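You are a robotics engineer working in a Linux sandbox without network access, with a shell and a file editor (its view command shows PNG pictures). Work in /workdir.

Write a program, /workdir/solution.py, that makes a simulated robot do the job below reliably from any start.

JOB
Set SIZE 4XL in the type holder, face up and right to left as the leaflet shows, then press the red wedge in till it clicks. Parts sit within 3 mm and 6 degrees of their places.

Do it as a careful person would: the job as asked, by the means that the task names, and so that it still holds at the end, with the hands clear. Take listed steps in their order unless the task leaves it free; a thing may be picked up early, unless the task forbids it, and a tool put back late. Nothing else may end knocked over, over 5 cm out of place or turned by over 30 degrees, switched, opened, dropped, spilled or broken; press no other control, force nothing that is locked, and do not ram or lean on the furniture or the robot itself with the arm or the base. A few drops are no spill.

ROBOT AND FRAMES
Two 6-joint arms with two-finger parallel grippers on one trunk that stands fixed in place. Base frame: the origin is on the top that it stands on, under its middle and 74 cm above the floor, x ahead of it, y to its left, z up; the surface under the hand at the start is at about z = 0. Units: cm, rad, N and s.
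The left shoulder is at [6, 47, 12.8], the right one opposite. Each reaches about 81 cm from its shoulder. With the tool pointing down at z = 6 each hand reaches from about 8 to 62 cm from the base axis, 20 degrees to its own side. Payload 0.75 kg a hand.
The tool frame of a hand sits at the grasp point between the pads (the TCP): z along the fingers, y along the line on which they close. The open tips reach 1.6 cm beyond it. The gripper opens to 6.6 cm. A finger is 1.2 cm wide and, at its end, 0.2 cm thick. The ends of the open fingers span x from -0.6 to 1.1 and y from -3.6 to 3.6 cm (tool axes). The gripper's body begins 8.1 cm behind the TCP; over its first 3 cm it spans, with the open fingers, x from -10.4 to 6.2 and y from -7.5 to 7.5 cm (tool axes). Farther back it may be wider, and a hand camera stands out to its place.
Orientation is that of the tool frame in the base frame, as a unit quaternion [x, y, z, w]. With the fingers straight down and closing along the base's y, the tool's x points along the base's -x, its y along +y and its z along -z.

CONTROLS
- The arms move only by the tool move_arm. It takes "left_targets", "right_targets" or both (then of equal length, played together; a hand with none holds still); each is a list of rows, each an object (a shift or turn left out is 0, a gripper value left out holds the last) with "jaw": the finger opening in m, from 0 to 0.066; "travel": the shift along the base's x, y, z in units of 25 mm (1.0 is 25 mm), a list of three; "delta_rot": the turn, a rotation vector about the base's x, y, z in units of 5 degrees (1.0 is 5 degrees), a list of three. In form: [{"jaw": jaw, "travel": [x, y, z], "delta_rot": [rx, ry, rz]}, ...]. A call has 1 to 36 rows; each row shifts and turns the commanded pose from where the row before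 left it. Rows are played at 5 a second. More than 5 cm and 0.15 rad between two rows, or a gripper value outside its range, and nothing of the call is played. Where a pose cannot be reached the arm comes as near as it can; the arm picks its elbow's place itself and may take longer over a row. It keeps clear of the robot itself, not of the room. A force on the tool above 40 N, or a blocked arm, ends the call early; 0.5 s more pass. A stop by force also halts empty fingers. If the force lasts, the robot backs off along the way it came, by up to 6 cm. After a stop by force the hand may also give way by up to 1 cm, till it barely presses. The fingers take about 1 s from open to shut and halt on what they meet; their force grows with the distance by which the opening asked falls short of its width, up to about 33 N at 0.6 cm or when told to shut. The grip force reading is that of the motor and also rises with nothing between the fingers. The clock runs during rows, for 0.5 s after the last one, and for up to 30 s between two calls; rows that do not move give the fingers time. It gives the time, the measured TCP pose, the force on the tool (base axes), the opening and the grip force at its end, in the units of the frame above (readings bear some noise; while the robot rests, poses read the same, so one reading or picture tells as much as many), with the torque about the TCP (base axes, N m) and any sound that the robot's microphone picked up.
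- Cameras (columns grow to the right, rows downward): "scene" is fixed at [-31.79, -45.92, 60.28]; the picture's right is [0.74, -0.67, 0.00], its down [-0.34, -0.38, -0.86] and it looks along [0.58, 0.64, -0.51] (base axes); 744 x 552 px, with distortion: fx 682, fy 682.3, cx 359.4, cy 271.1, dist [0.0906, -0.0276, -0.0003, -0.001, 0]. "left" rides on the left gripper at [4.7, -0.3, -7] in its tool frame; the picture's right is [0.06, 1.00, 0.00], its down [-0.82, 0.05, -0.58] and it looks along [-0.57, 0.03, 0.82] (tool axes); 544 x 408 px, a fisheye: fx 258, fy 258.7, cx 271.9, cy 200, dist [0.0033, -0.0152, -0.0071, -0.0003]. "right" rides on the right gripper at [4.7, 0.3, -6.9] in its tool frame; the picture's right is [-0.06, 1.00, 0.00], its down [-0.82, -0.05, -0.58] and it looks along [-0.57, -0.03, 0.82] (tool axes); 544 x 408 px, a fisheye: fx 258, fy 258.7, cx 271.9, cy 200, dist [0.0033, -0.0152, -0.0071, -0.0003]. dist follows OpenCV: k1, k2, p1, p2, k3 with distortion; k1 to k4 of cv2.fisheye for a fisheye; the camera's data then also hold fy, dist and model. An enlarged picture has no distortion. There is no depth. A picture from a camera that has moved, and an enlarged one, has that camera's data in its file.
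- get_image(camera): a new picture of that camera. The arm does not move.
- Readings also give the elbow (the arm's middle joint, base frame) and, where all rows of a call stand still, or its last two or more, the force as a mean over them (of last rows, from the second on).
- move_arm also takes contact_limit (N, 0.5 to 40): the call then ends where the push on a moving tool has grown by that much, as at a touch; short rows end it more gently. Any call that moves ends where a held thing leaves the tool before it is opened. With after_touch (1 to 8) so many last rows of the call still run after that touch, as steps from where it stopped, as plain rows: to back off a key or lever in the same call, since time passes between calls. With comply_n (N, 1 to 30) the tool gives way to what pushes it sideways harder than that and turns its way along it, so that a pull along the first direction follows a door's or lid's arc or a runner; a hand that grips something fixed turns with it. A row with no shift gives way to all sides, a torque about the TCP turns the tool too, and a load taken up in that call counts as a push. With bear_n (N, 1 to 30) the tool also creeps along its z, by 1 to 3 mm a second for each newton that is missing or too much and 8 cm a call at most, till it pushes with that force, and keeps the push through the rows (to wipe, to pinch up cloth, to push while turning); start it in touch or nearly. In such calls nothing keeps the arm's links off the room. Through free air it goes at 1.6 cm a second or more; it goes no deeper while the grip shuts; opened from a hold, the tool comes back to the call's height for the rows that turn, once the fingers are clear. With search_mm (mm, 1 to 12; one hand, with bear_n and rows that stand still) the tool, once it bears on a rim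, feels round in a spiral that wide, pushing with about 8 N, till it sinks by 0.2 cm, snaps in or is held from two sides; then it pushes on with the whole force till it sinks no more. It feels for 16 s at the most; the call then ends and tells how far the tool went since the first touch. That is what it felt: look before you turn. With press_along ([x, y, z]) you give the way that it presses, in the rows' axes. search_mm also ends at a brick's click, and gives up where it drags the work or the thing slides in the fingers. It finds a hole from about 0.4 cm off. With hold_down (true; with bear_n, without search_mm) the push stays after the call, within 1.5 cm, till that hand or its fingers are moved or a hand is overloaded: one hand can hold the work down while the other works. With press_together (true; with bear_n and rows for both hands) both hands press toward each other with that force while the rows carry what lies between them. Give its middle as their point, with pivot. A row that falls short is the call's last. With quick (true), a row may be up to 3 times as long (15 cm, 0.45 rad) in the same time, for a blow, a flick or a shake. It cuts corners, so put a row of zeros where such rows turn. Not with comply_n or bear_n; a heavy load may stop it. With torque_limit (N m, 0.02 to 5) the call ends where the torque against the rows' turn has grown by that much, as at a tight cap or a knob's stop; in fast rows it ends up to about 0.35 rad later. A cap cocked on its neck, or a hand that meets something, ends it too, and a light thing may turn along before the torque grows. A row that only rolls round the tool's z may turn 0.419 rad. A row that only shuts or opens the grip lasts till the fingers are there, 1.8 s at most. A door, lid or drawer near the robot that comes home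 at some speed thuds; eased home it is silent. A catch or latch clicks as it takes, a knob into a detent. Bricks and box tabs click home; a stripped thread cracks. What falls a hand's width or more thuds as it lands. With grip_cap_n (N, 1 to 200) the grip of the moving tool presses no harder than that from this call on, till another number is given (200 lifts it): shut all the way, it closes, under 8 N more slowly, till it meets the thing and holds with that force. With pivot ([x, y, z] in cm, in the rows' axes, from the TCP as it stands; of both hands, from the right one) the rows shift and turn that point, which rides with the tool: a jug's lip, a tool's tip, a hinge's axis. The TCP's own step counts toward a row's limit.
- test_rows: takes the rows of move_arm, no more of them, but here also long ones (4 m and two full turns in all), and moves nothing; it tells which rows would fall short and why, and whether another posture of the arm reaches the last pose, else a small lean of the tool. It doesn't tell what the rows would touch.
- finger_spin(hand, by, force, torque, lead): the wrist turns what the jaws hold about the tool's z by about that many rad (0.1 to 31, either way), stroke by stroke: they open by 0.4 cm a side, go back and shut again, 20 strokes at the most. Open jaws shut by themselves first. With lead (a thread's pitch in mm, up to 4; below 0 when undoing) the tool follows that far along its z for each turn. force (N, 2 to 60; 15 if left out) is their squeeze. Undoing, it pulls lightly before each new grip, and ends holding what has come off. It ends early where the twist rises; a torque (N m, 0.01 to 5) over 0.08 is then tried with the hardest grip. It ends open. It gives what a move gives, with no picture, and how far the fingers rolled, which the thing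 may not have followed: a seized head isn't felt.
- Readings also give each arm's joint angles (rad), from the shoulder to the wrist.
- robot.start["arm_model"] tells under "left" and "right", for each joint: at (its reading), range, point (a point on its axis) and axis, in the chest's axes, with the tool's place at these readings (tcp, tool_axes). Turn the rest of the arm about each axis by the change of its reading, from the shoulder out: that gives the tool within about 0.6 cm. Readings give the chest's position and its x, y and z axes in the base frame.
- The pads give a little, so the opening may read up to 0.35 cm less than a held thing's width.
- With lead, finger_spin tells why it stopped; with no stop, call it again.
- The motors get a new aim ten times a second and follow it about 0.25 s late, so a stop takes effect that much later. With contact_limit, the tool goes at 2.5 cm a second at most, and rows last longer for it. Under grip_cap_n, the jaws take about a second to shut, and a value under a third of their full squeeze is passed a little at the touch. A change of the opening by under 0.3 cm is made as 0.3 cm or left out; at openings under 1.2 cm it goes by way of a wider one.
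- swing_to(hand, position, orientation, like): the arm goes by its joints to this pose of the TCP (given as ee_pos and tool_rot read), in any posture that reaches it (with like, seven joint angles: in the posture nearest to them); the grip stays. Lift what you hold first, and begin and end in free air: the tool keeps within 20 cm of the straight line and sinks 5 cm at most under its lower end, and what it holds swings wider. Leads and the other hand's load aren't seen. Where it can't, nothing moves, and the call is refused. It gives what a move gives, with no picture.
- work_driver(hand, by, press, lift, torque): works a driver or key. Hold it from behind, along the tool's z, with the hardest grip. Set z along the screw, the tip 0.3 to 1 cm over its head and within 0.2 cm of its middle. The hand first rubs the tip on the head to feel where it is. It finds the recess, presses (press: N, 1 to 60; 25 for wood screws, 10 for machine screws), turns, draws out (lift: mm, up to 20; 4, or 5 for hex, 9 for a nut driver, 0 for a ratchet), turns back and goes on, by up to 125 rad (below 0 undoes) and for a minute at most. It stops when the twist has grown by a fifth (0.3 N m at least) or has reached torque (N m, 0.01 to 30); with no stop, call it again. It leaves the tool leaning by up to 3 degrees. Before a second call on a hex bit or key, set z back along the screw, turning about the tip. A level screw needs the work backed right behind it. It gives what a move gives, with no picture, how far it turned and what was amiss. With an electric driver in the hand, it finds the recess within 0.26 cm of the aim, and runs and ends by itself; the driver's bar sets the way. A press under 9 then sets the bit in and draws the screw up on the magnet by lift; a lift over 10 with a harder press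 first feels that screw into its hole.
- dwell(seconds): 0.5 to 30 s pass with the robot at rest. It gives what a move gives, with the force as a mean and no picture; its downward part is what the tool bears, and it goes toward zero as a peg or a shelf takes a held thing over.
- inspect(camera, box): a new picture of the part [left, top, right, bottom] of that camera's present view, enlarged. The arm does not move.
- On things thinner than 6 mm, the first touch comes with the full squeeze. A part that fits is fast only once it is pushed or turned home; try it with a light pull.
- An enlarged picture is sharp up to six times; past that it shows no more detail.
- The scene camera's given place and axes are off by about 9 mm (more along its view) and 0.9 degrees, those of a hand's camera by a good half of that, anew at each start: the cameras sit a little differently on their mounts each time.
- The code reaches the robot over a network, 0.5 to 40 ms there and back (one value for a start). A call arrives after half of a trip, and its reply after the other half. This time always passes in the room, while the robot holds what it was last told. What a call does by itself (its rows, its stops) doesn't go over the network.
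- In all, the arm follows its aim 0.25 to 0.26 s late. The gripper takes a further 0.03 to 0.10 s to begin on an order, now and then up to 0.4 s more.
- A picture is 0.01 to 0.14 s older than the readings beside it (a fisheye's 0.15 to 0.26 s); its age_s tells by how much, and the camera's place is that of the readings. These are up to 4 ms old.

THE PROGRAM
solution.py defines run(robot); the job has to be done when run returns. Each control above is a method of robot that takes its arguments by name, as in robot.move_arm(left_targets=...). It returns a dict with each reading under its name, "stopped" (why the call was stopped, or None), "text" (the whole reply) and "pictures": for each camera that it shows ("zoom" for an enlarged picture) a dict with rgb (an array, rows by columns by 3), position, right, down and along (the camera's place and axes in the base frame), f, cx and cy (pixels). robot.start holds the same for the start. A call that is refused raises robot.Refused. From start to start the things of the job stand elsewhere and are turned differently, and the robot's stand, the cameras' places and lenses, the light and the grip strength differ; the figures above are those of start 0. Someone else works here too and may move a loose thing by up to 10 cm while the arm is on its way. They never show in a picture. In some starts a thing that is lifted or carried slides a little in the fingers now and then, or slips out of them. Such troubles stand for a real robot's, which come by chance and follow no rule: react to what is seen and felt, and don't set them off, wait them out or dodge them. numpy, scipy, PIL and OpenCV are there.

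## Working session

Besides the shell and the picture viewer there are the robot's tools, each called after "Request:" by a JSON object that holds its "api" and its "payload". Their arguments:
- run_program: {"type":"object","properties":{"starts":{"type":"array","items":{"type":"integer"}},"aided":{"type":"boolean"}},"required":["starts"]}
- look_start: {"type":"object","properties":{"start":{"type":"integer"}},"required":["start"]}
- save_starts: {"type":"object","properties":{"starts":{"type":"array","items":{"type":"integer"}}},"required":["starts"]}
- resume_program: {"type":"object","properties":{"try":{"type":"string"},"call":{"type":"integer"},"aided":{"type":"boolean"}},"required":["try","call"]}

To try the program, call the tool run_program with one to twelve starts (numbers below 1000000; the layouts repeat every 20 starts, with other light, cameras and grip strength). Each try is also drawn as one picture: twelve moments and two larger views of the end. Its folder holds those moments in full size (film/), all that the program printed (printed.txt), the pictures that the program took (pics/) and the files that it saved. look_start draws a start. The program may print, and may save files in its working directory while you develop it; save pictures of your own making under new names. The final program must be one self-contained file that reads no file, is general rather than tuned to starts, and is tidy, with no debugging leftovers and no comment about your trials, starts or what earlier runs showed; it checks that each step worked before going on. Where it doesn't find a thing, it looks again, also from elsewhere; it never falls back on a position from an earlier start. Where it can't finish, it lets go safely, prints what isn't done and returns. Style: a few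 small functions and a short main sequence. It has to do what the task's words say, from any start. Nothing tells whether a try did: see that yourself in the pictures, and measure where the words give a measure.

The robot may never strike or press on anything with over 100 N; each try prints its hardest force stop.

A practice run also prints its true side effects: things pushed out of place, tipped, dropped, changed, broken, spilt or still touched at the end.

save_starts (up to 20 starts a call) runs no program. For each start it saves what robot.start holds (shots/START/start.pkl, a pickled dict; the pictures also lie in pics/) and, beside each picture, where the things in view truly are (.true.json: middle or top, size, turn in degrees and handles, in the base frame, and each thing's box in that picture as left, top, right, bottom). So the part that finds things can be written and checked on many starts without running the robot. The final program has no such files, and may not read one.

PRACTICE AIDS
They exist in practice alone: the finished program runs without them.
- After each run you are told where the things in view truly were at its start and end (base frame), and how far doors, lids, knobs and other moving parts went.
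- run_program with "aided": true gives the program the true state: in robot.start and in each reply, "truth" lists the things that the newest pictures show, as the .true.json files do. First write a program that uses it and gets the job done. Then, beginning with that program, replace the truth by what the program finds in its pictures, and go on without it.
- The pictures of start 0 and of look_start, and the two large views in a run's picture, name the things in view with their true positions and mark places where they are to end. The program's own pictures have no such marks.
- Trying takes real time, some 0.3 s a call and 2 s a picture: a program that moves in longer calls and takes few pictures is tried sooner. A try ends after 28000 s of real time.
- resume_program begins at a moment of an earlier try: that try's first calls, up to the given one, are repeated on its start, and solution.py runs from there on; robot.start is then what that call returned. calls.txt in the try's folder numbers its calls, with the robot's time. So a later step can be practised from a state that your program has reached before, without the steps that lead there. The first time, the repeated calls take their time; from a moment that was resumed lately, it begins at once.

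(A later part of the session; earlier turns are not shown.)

Request:
{"api": "run_program", "payload": {"starts": [74,75,76,77,78,79,85,101]}}

```text
start 74: the program ran to its end; ended at 809 s after 508 calls; force stops 0; side effects: none; picture: runs/048_start74/film.png
truly, at the start (base frame, cm): letter s type middle [32.3, -29.1, 1.2], turned -3.0 degrees; letter i type middle [42.4, 22.0, 1.2], turned -161.0 degrees; letter z type middle [15.0, -11.8, 1.2], turned 90.0 degrees; letter e type middle [42.4, 30.3, 1.2], turned -1.0 degrees; blank type middle [32.6, 29.3, 2.2], turned -72.0 degrees; figure four type middle [39.3, -19.2, 2.4], turned 74.0 degrees; letter x type middle [25.8, 33.3, 1.2], turned 46.0 degrees; letter l type middle [28.3, -18.1, 1.2], turned -3.0 degrees; locking wedge middle [12.9, 11.4, 2.0], turned -117.0 degrees; type stick middle [32.6, 29.3, 0.9], turned -72.0 degrees; letter t type middle [40.5, -15.2, 2.4], turned -106.0 degrees; sample label middle [39.0, 4.0, 0.1], turned -87.0 degrees; letter m type middle [23.0, 25.5, 2.4], turned -90.0 degrees; type stick middle [39.3, -19.2, 0.9], turned -106.0 degrees; type stick middle [23.0, 25.5, 0.9], turned -90.0 degrees; type stick middle [23.0, -17.5, 0.9], turned -90.0 degrees
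truly, at the end (base frame, cm): letter s type middle [28.5, -0.9, 5.8], turned -90.0 degrees; letter i type middle [28.5, 0.1, 5.8], turned 90.0 degrees; letter z type middle [28.5, 1.1, 5.8], turned 90.0 degrees; letter e type middle [28.5, 2.2, 5.8], turned -90.0 degrees; blank type middle [28.5, 3.3, 5.6], turned 90.0 degrees; figure four type middle [28.5, 4.4, 5.8], turned -90.0 degrees; letter x type middle [28.5, 5.8, 5.8], turned -90.0 degrees; letter l type middle [28.5, 7.0, 5.8], turned -90.0 degrees; locking wedge middle [28.5, 8.6, 6.6], turned 90.0 degrees; letter m type middle [23.0, 25.5, 2.4], turned -90.0 degrees; type stick middle [23.0, 25.5, 0.9], turned -90.0 degrees; press ram middle [32.0, -49.8, 5.8], turned -90.0 degrees; type stick middle [32.6, 29.3, 0.9], turned -72.0 degrees; edge guide middle [22.2, -48.0, 1.0], turned 0.0 degrees; type stick middle [23.0, -17.5, 0.9], turned -90.0 degrees; parts block middle [32.0, -49.8, 1.8], turned -90.0 degrees
The row is set and the wedge has clicked.

start 75: the program ran to its end; ended at 739 s after 490 calls; force stops 0; side effects: none; picture: runs/048_start75/film.png
truly, at the start (base frame, cm): letter s type middle [22.6, -27.7, 1.2], turned 59.0 degrees; letter i type middle [32.8, 18.6, 1.2], turned -115.0 degrees; letter z type middle [16.7, -13.5, 1.2], turned -13.0 degrees; letter e type middle [20.6, 32.2, 1.2], turned -172.0 degrees; blank type middle [31.4, 23.5, 1.0], turned -16.0 degrees; figure four type middle [36.0, -19.9, 1.2], turned -106.0 degrees; letter x type middle [10.5, 27.7, 1.2], turned 156.0 degrees; letter l type middle [6.2, -17.9, 2.5], turned 97.0 degrees; locking wedge middle [9.5, 11.8, 2.0], turned 64.0 degrees; type leaflet middle [48.5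, 8.2, 13.3], turned -90.0 degrees; type stick middle [27.5, 20.5, 0.9], turned -90.0 degrees; letter t type middle [27.5, -18.3, 2.4], turned -90.0 degrees; sample label middle [34.0, -1.0, 0.1], turned -87.0 degrees; type stick middle [27.5, -22.5, 0.9], turned -90.0 degrees; letter m type middle [11.2, 22.0, 2.4], turned -117.0 degrees; type stick middle [11.2, 22.0, 0.9], turned -117.0 degrees
truly, at the end (base frame, cm): letter s type middle [23.5, -5.9, 5.8], turned -90.0 degrees; letter i type middle [23.5, -4.9, 5.8], turned 90.0 degrees; letter z type middle [23.5, -3.9, 5.8], turned -90.0 degrees; letter e type middle [23.5, -2.7, 5.8], turned -90.0 degrees; blank type middle [23.5, -1.7, 5.6], turned 90.0 degrees; figure four type middle [23.5, -0.6, 5.8], turned -90.0 degrees; letter x type middle [23.5, 0.8, 5.8], turned 90.0 degrees; letter l type middle [23.5, 2.0, 5.8], turned -90.0 degrees; locking wedge middle [23.5, 3.6, 6.6], turned -90.0 degrees; lower die middle [27.0, -50.3, 3.7], turned -90.0 degrees; type stick middle [27.5, -22.5, 0.9], turned -90.0 degrees; letter m type middle [11.2, 22.0, 2.4], turned -117.0 degrees; letter t type middle [27.5, -18.3, 2.4], turned -90.0 degrees; type stick middle [27.5, 20.5, 0.9], turned -90.0 degrees; press ram middle [27.0, -54.8, 5.8], turned -90.0 degrees; type stick middle [11.2, 22.0, 0.9], turned -117.0 degrees
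S: it is not where it was
The row is set and the wedge has clicked.

start 76: the program ran to its end; ended at 848 s after 566 calls; force stops 0; side effects: none; picture: runs/048_start76/film.png
truly, at the start (base frame, cm): letter s type middle [28.8, -30.2, 1.2], turned 31.0 degrees; letter i type middle [34.5, 10.9, 1.2], turned 93.0 degrees; letter z type middle [14.9, -11.1, 1.2], turned 48.0 degrees; letter e type middle [28.1, 30.7, 1.2], turned -113.0 degrees; blank type middle [23.0, 19.9, 1.0], turned 83.0 degrees; figure four type middle [32.2, -22.2, 1.2], turned 173.0 degrees; letter x type middle [17.7, 28.6, 1.2], turned -13.0 degrees; letter l type middle [11.5, -25.0, 1.2], turned 110.0 degrees; locking wedge middle [14.9, 2.1, 2.0], turned -60.0 degrees; type stick middle [32.3, 17.5, 0.9], turned -100.0 degrees; letter t type middle [27.5, -18.3, 2.4], turned -90.0 degrees; letter m type middle [18.0, 20.5, 2.4], turned -90.0 degrees; type leaflet middle [48.7, -9.9, 13.3], turned -92.0 degrees; type stick middle [18.0, 20.5, 0.9], turned -90.0 degrees; type stick middle [27.5, -22.5, 0.9], turned -90.0 degrees; sample label middle [34.0, -1.0, 0.1], turned -87.0 degrees
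truly, at the end (base frame, cm): letter s type middle [23.5, -5.9, 5.8], turned -90.0 degrees; letter i type middle [23.5, -4.9, 5.8], turned -90.0 degrees; letter z type middle [23.5, -3.9, 5.8], turned -90.0 degrees; letter e type middle [23.5, -2.7, 5.8], turned -90.0 degrees; blank type middle [23.5, -1.7, 5.6], turned 90.0 degrees; figure four type middle [23.5, -0.6, 5.8], turned -89.0 degrees; letter x type middle [23.5, 0.8, 5.8], turned -89.0 degrees; letter l type middle [23.5, 2.1, 5.8], turned -89.0 degrees; locking wedge middle [23.5, 3.6, 6.6], turned -89.0 degrees; letter m type middle [18.0, 20.5, 2.4], turned -90.0 degrees; type stick middle [18.0, 20.5, 0.9], turned -90.0 degrees; type stick middle [18.0, -22.7, 0.9], turned -90.0 degrees; lower die middle [27.0, -50.3, 3.7], turned -90.0 degrees; type stick middle [27.6, -22.4, 0.9], turned -89.0 degrees; press ram middle [27.0, -54.8, 5.8], turned -90.0 degrees; letter t type middle [27.6, -18.2, 2.4], turned -89.0 degrees
L: stopped in row 5 (right hand): the held thing left the tool; the commanded pose is now the measured one
The row is set and the wedge has clicked.

start 77: the program ran to its end; ended at 787 s after 499 calls; force stops 0; side effects: none; picture: runs/048_start77/film.png
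truly, at the start (base frame, cm): letter s type middle [30.4, -20.0, 2.4], turned -96.0 degrees; letter i type middle [34.2, 12.0, 1.2], turned -155.0 degrees; letter z type middle [11.3, -19.2, 1.2], turned 46.0 degrees; letter e type middle [26.7, 30.1, 1.2], turned -39.0 degrees; blank type middle [32.1, 22.2, 1.0], turned 21.0 degrees; figure four type middle [30.8, -15.8, 2.4], turned 84.0 degrees; letter x type middle [1.2, 20.8, 1.2], turned 2.0 degrees; letter l type middle [9.4, -24.9, 1.2], turned -46.0 degrees; locking wedge middle [20.4, 15.2, 2.0], turned -48.0 degrees; type stick middle [27.5, 20.5, 0.9], turned -90.0 degrees; type leaflet middle [49.7, 6.9, 13.3], turned -90.0 degrees; letter t type middle [31.2, -11.6, 2.4], turned -96.0 degrees; type stick middle [30.8, -15.8, 0.9], turned -96.0 degrees; sample label middle [34.0, -1.0, 0.1], turned -87.0 degrees; type stick middle [18.0, -22.5, 0.9], turned -90.0 degrees; letter m type middle [5.5, 16.7, 2.4], turned -77.0 degrees
truly, at the end (base frame, cm): letter s type middle [23.5, -5.9, 5.8], turned -89.0 degrees; letter i type middle [23.5, -4.9, 5.8], turned -90.0 degrees; letter z type middle [23.5, -3.9, 5.8], turned -90.0 degrees; letter e type middle [23.5, -2.7, 5.8], turned -89.0 degrees; blank type middle [23.5, -1.6, 5.6], turned -89.0 degrees; figure four type middle [23.5, -0.5, 5.8], turned -89.0 degrees; letter x type middle [23.5, 0.9, 5.8], turned -90.0 degrees; letter l type middle [23.5, 2.1, 5.8], turned -90.0 degrees; locking wedge middle [23.5, 3.7, 6.6], turned 90.0 degrees; type stick middle [18.0, -22.5, 0.9], turned -90.0 degrees; lower die middle [27.0, -50.3, 3.7], turned -90.0 degrees; type stick middle [27.5, 20.5, 0.9], turned -90.0 degrees; press ram middle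 [27.0, -54.8, 5.8], turned -90.0 degrees; type stick middle [30.8, -15.8, 0.9], turned -96.0 degrees; edge guide middle [17.2, -53.0, 1.0], turned 0.0 degrees; parts block middle [27.0, -54.8, 1.8], turned -90.0 degrees
Z: it is not where it was
The row is set and the wedge has clicked.

start 78: the program ran to its end; ended at 770 s after 487 calls; force stops 0; side effects: none; picture: runs/048_start78/film.png
truly, at the start (base frame, cm): letter s type middle [28.8, -34.2, 1.2], turned 85.0 degrees; letter i type middle [32.7, 16.5, 1.2], turned 17.0 degrees; letter z type middle [16.1, -10.5, 1.2], turned -162.0 degrees; letter e type middle [33.9, 30.4, 1.2], turned 63.0 degrees; blank type middle [25.6, 23.7, 2.2], turned -92.0 degrees; figure four type middle [32.1, -22.9, 1.2], turned -63.0 degrees; letter x type middle [14.0, 30.0, 1.2], turned 54.0 degrees; letter l type middle [12.4, -21.0, 1.2], turned -173.0 degrees; locking wedge middle [8.4, 9.2, 2.0], turned -1.0 degrees; type leaflet middle [51.5, -10.5, 13.3], turned -89.0 degrees; sample label middle [34.0, -1.0, 0.1], turned -87.0 degrees; letter t type middle [26.7, -22.7, 2.4], turned -94.0 degrees; type stick middle [25.6, 23.7, 0.9], turned -92.0 degrees; letter m type middle [18.0, 20.5, 2.4], turned -90.0 degrees; type stick middle [26.4, -26.9, 0.9], turned -94.0 degrees; type stick middle [18.0, 20.5, 0.9], turned -90.0 degrees
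truly, at the end (base frame, cm): letter s type middle [23.5, -5.9, 5.8], turned -90.0 degrees; letter i type middle [23.5, -4.9, 5.8], turned -90.0 degrees; letter z type middle [23.5, -3.9, 5.8], turned 90.0 degrees; letter e type middle [23.5, -2.7, 5.8], turned -90.0 degrees; blank type middle [23.5, -1.7, 5.6], turned -90.0 degrees; figure four type middle [23.5, -0.6, 5.8], turned -90.0 degrees; letter x type middle [23.5, 0.8, 5.8], turned -90.0 degrees; letter l type middle [23.5, 2.1, 5.8], turned -90.0 degrees; locking wedge middle [23.5, 3.7, 6.6], turned -90.0 degrees; type stick middle [26.4, -26.9, 0.9], turned -94.0 degrees; letter t type middle [26.7, -22.7, 2.4], turned -94.0 degrees; letter m type middle [18.0, 20.5, 2.4], turned -90.0 degrees; type stick middle [18.0, -22.5, 0.9], turned -90.0 degrees; type stick middle [25.5, 23.7, 0.9], turned -92.0 degrees; lower die middle [27.0, -50.3, 3.7], turned -90.0 degrees; type stick middle [18.0, 20.5, 0.9], turned -90.0 degrees
X: it is not where it was
The row is set and the wedge has clicked.

start 79: the program ran to its end; ended at 986 s after 644 calls; force stops 0; side effects: none; picture: runs/048_start79/film.png
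truly, at the start (base frame, cm): letter s type middle [36.0, -32.5, 1.2], turned -86.0 degrees; letter i type middle [38.8, 10.0, 1.2], turned -46.0 degrees; letter z type middle [22.3, -15.7, 1.2], turned -2.0 degrees; letter e type middle [39.4, 21.4, 1.2], turned 96.0 degrees; blank type middle [36.3, 17.8, 1.0], turned 115.0 degrees; figure four type middle [38.1, -28.6, 1.2], turned -11.0 degrees; letter x type middle [30.2, 29.3, 1.2], turned 68.0 degrees; letter l type middle [26.9, -25.1, 1.2], turned -24.0 degrees; locking wedge middle [23.7, 3.8, 2.0], turned -126.0 degrees; type stick middle [32.5, 15.5, 0.9], turned -90.0 degrees; letter m type middle [23.0, 15.5, 2.4], turned -90.0 degrees; type stick middle [23.0, 15.5, 0.9], turned -90.0 degrees; letter t type middle [32.5, -23.3, 2.4], turned -90.0 degrees; sample label middle [39.0, -6.0, 0.1], turned -87.0 degrees; type leaflet middle [54.4, -3.8, 13.3], turned -89.0 degrees; type stick middle [23.0, -27.5, 0.9], turned -90.0 degrees
truly, at the end (base frame, cm): letter s type middle [28.5, -10.9, 5.8], turned -90.0 degrees; letter i type middle [28.5, -9.9, 5.8], turned -90.0 degrees; letter z type middle [28.5, -8.9, 5.8], turned -90.0 degrees; letter e type middle [28.5, -7.7, 5.8], turned -90.0 degrees; blank type middle [28.5, -6.7, 5.6], turned -90.0 degrees; figure four type middle [28.5, -5.6, 5.8], turned -90.0 degrees; letter x type middle [28.5, -4.2, 5.8], turned 90.0 degrees; letter l type middle [28.5, -2.9, 5.8], turned -90.0 degrees; locking wedge middle [28.5, -1.3, 6.6], turned 90.0 degrees; type stick middle [23.0, -27.5, 0.9], turned -90.0 degrees; letter t type middle [32.8, -23.2, 2.4], turned -93.0 degrees; type stick middle [32.7, -27.5, 0.9], turned -92.0 degrees; letter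 m type middle [23.0, 15.5, 2.4], turned -90.0 degrees; type stick middle [23.0, 15.5, 0.9], turned -90.0 degrees; type stick middle [32.2, 15.5, 0.9], turned -89.0 degrees; lower die middle [32.0, -55.3, 3.7], turned -90.0 degrees
Z: it is not where it was
E: stopped in row 6 (left hand): the held thing left the tool; the commanded pose is now the measured one
E: stopped in row 5 (left hand): the held thing left the tool; the commanded pose is now the measured one
blank: the fingers did not get down to it
The row is set and the wedge has clicked.

start 85: the program ran to its end; ended at 1180 s after 742 calls; force stops 0; side effects: none; picture: runs/048_start85/film.png
truly, at the start (base frame, cm): letter s type middle [37.0, -34.2, 1.2], turned -56.0 degrees; letter i type middle [30.4, 6.4, 1.2], turned 95.0 degrees; letter z type middle [15.3, -12.0, 1.2], turned -131.0 degrees; letter e type middle [33.0, 22.1, 1.2], turned 122.0 degrees; blank type middle [30.2, 18.1, 0.5], turned -159.0 degrees; figure four type middle [35.0, -29.2, 1.2], turned -108.0 degrees; letter x type middle [21.8, 26.5, 1.2], turned 43.0 degrees; letter l type middle [22.9, -27.2, 1.2], turned -156.0 degrees; locking wedge middle [20.8, 2.6, 2.0], turned 81.0 degrees; letter t type middle [27.5, -23.3, 2.4], turned -90.0 degrees; type stick middle [25.9, 15.6, 0.9], turned -73.0 degrees; type leaflet middle [48.3, 4.6, 13.3], turned -92.0 degrees; sample label middle [34.0, -6.0, 0.1], turned -87.0 degrees; letter m type middle [18.0, 15.5, 2.4], turned -90.0 degrees; type stick middle [27.5, -27.5, 0.9], turned -90.0 degrees; type stick middle [18.0, 15.5, 0.9], turned -90.0 degrees
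truly, at the end (base frame, cm): letter s type middle [23.5, -10.9, 5.8], turned -90.0 degrees; letter i type middle [23.5, -9.9, 5.8], turned 90.0 degrees; letter z type middle [23.5, -8.9, 5.8], turned 90.0 degrees; letter e type middle [23.5, -7.7, 5.8], turned -90.0 degrees; blank type middle [23.5, -6.7, 5.6], turned -90.0 degrees; figure four type middle [23.5, -5.5, 5.8], turned -90.0 degrees; letter x type middle [23.5, -4.2, 5.8], turned 90.0 degrees; letter l type middle [23.5, -2.8, 5.8], turned -90.0 degrees; locking wedge middle [23.5, -1.3, 6.6], turned -90.0 degrees; letter t type middle [27.5, -23.3, 2.4], turned -90.0 degrees; type stick middle [27.5, -27.5, 0.9], turned -90.0 degrees; letter m type middle [18.0, 15.5, 2.4], turned -90.0 degrees; type stick middle [14.6, -19.7, 0.9], turned -80.0 degrees; type stick middle [18.0, 15.5, 0.9], turned -90.0 degrees; type stick middle [25.9, 15.6, 0.9], turned -73.0 degrees; lower die middle [27.0, -55.3, 3.7], turned -90.0 degrees
S: stopped in row 5 (right hand): the held thing left the tool; the commanded pose is now the measured one
X: stopped in row 6 (left hand): the held thing left the tool; the commanded pose is now the measured one
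X: stopped in row 6 (left hand): the held thing left the tool; the commanded pose is now the measured one
The row is set and the wedge has clicked.

start 101: the program ran to its end; ended at 864 s after 539 calls; force stops 0; side effects: none; picture: runs/048_start101/film.png
truly, at the start (base frame, cm): letter s type middle [18.0, -32.9, 1.2], turned 132.0 degrees; letter i type middle [28.8, 14.0, 1.2], turned 142.0 degrees; letter z type middle [3.6, -20.7, 1.2], turned 158.0 degrees; letter e type middle [22.6, 23.5, 1.2], turned -67.0 degrees; blank type middle [18.5, 17.4, 1.0], turned 15.0 degrees; figure four type middle [28.1, -23.4, 2.4], turned 90.0 degrees; letter x type middle [13.9, 27.6, 1.2], turned -120.0 degrees; letter l type middle [5.4, -29.3, 1.2], turned -53.0 degrees; locking wedge middle [7.8, -3.7, 2.0], turned 37.0 degrees; type leaflet middle [45.5, 0.7, 13.3], turned -88.0 degrees; type stick middle [22.5, 15.5, 0.9], turned -90.0 degrees; letter t type middle [28.1, -19.2, 2.4], turned -90.0 degrees; sample label middle [29.0, -6.0, 0.1], turned -87.0 degrees; type stick middle [28.1, -23.4, 0.9], turned -90.0 degrees; letter m type middle [13.0, 15.5, 2.4], turned -90.0 degrees; type stick middle [13.0, 15.5, 0.9], turned -90.0 degrees
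truly, at the end (base frame, cm): letter s type middle [18.5, -10.9, 5.8], turned -90.0 degrees; letter i type middle [18.5, -9.9, 5.8], turned 90.0 degrees; letter z type middle [18.5, -8.9, 5.8], turned 90.0 degrees; letter e type middle [18.5, -7.8, 5.8], turned -90.0 degrees; blank type middle [18.5, -6.7, 5.6], turned -90.0 degrees; figure four type middle [18.5, -5.6, 5.8], turned -90.0 degrees; letter x type middle [18.5, -4.2, 5.8], turned 90.0 degrees; letter l type middle [18.5, -2.9, 5.8], turned -90.0 degrees; locking wedge middle [18.5, -1.4, 6.6], turned 90.0 degrees; type stick middle [13.0, -27.5, 0.9], turned -90.0 degrees; type stick middle [28.1, -23.4, 0.9], turned -90.0 degrees; letter t type middle [28.1, -19.2, 2.4], turned -90.0 degrees; lower die middle [22.0, -55.3, 3.7], turned -90.0 degrees; letter m type middle [13.0, 15.5, 2.4], turned -90.0 degrees; type stick middle [22.5, 15.5, 0.9], turned -90.0 degrees; type stick middle [13.0, 15.5, 0.9], turned -90.0 degrees
The row is set and the wedge has clicked.
```

```bash
cd /workdir; cmp solution.py runs/048_start101/solution.py && echo same; cat runs/04[678]_start*/printed.txt | sed -E 's/^[A-Za-z0-9]+: //; s/in row [0-9]+ \([a-z ]+\)//' | sort | uniq -c; grep -l "left the tool" runs/04[678]_start*/printed.txt | wc -l; grep -n -i -E "debug|trial|start [0-9]|earlier|open\(" solution.py; f=$(ls runs/048_start85/pics/*zoom*.png runs/048_start85/pics/*.png 2>/dev/null | sort -u | tail -1); echo $f; cp $f dev/a.png
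```

```text
same
     20 The row is set and the wedge has clicked.
      9 it is not where it was
     11 stopped : the held thing left the tool; the commanded pose is now the measured one
      4 the fingers did not get down to it
6
357:        def misses(trial):
358:            points = carry(frame @ pose(trial[:3], trial[3:]), edges[:, 0])
runs/048_start85/pics/798_zoom.png
```

View /workdir/runs/048_start85/film.png

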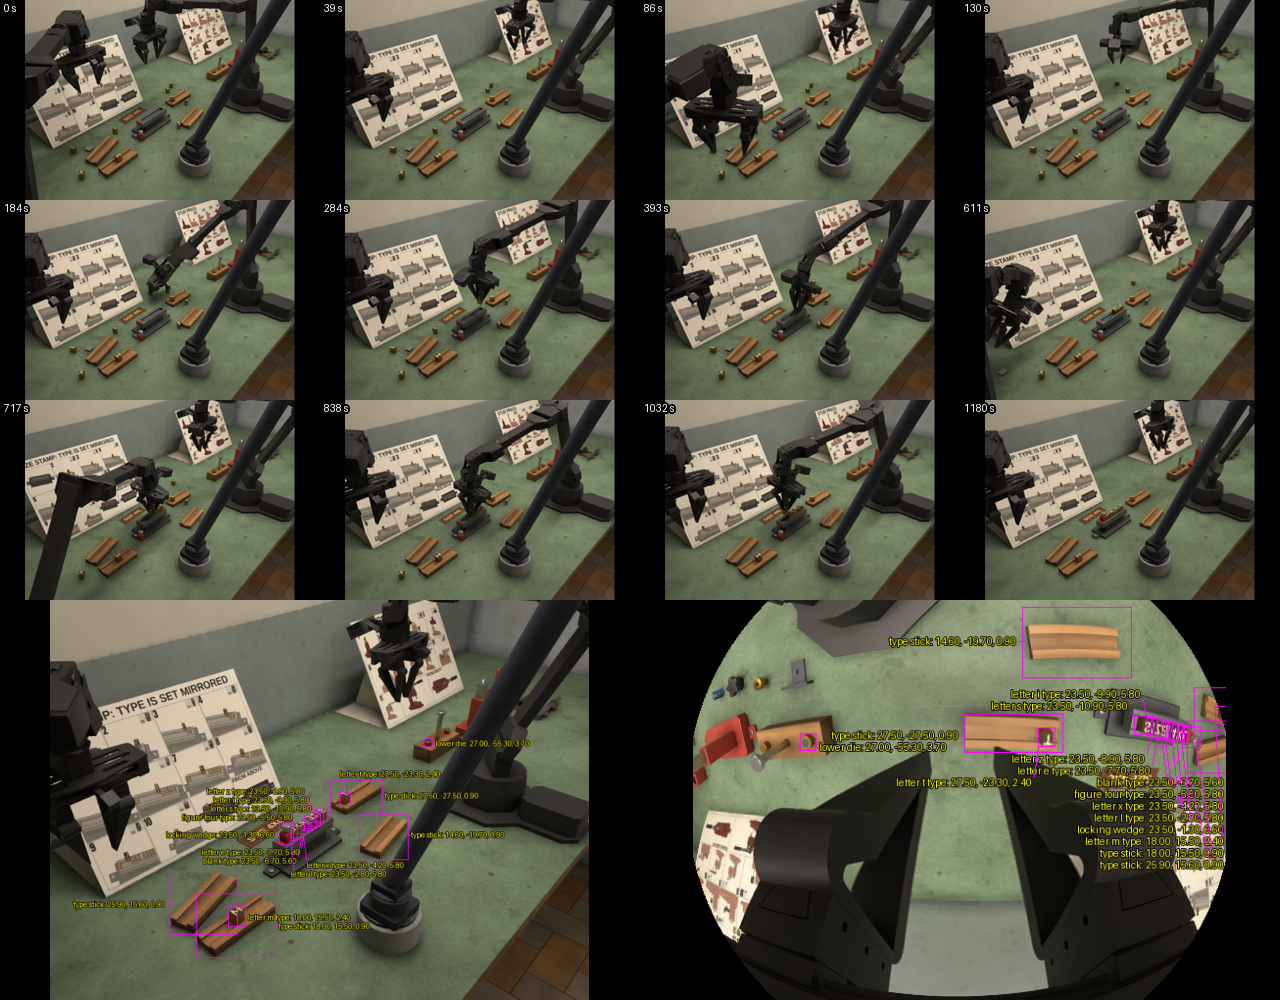

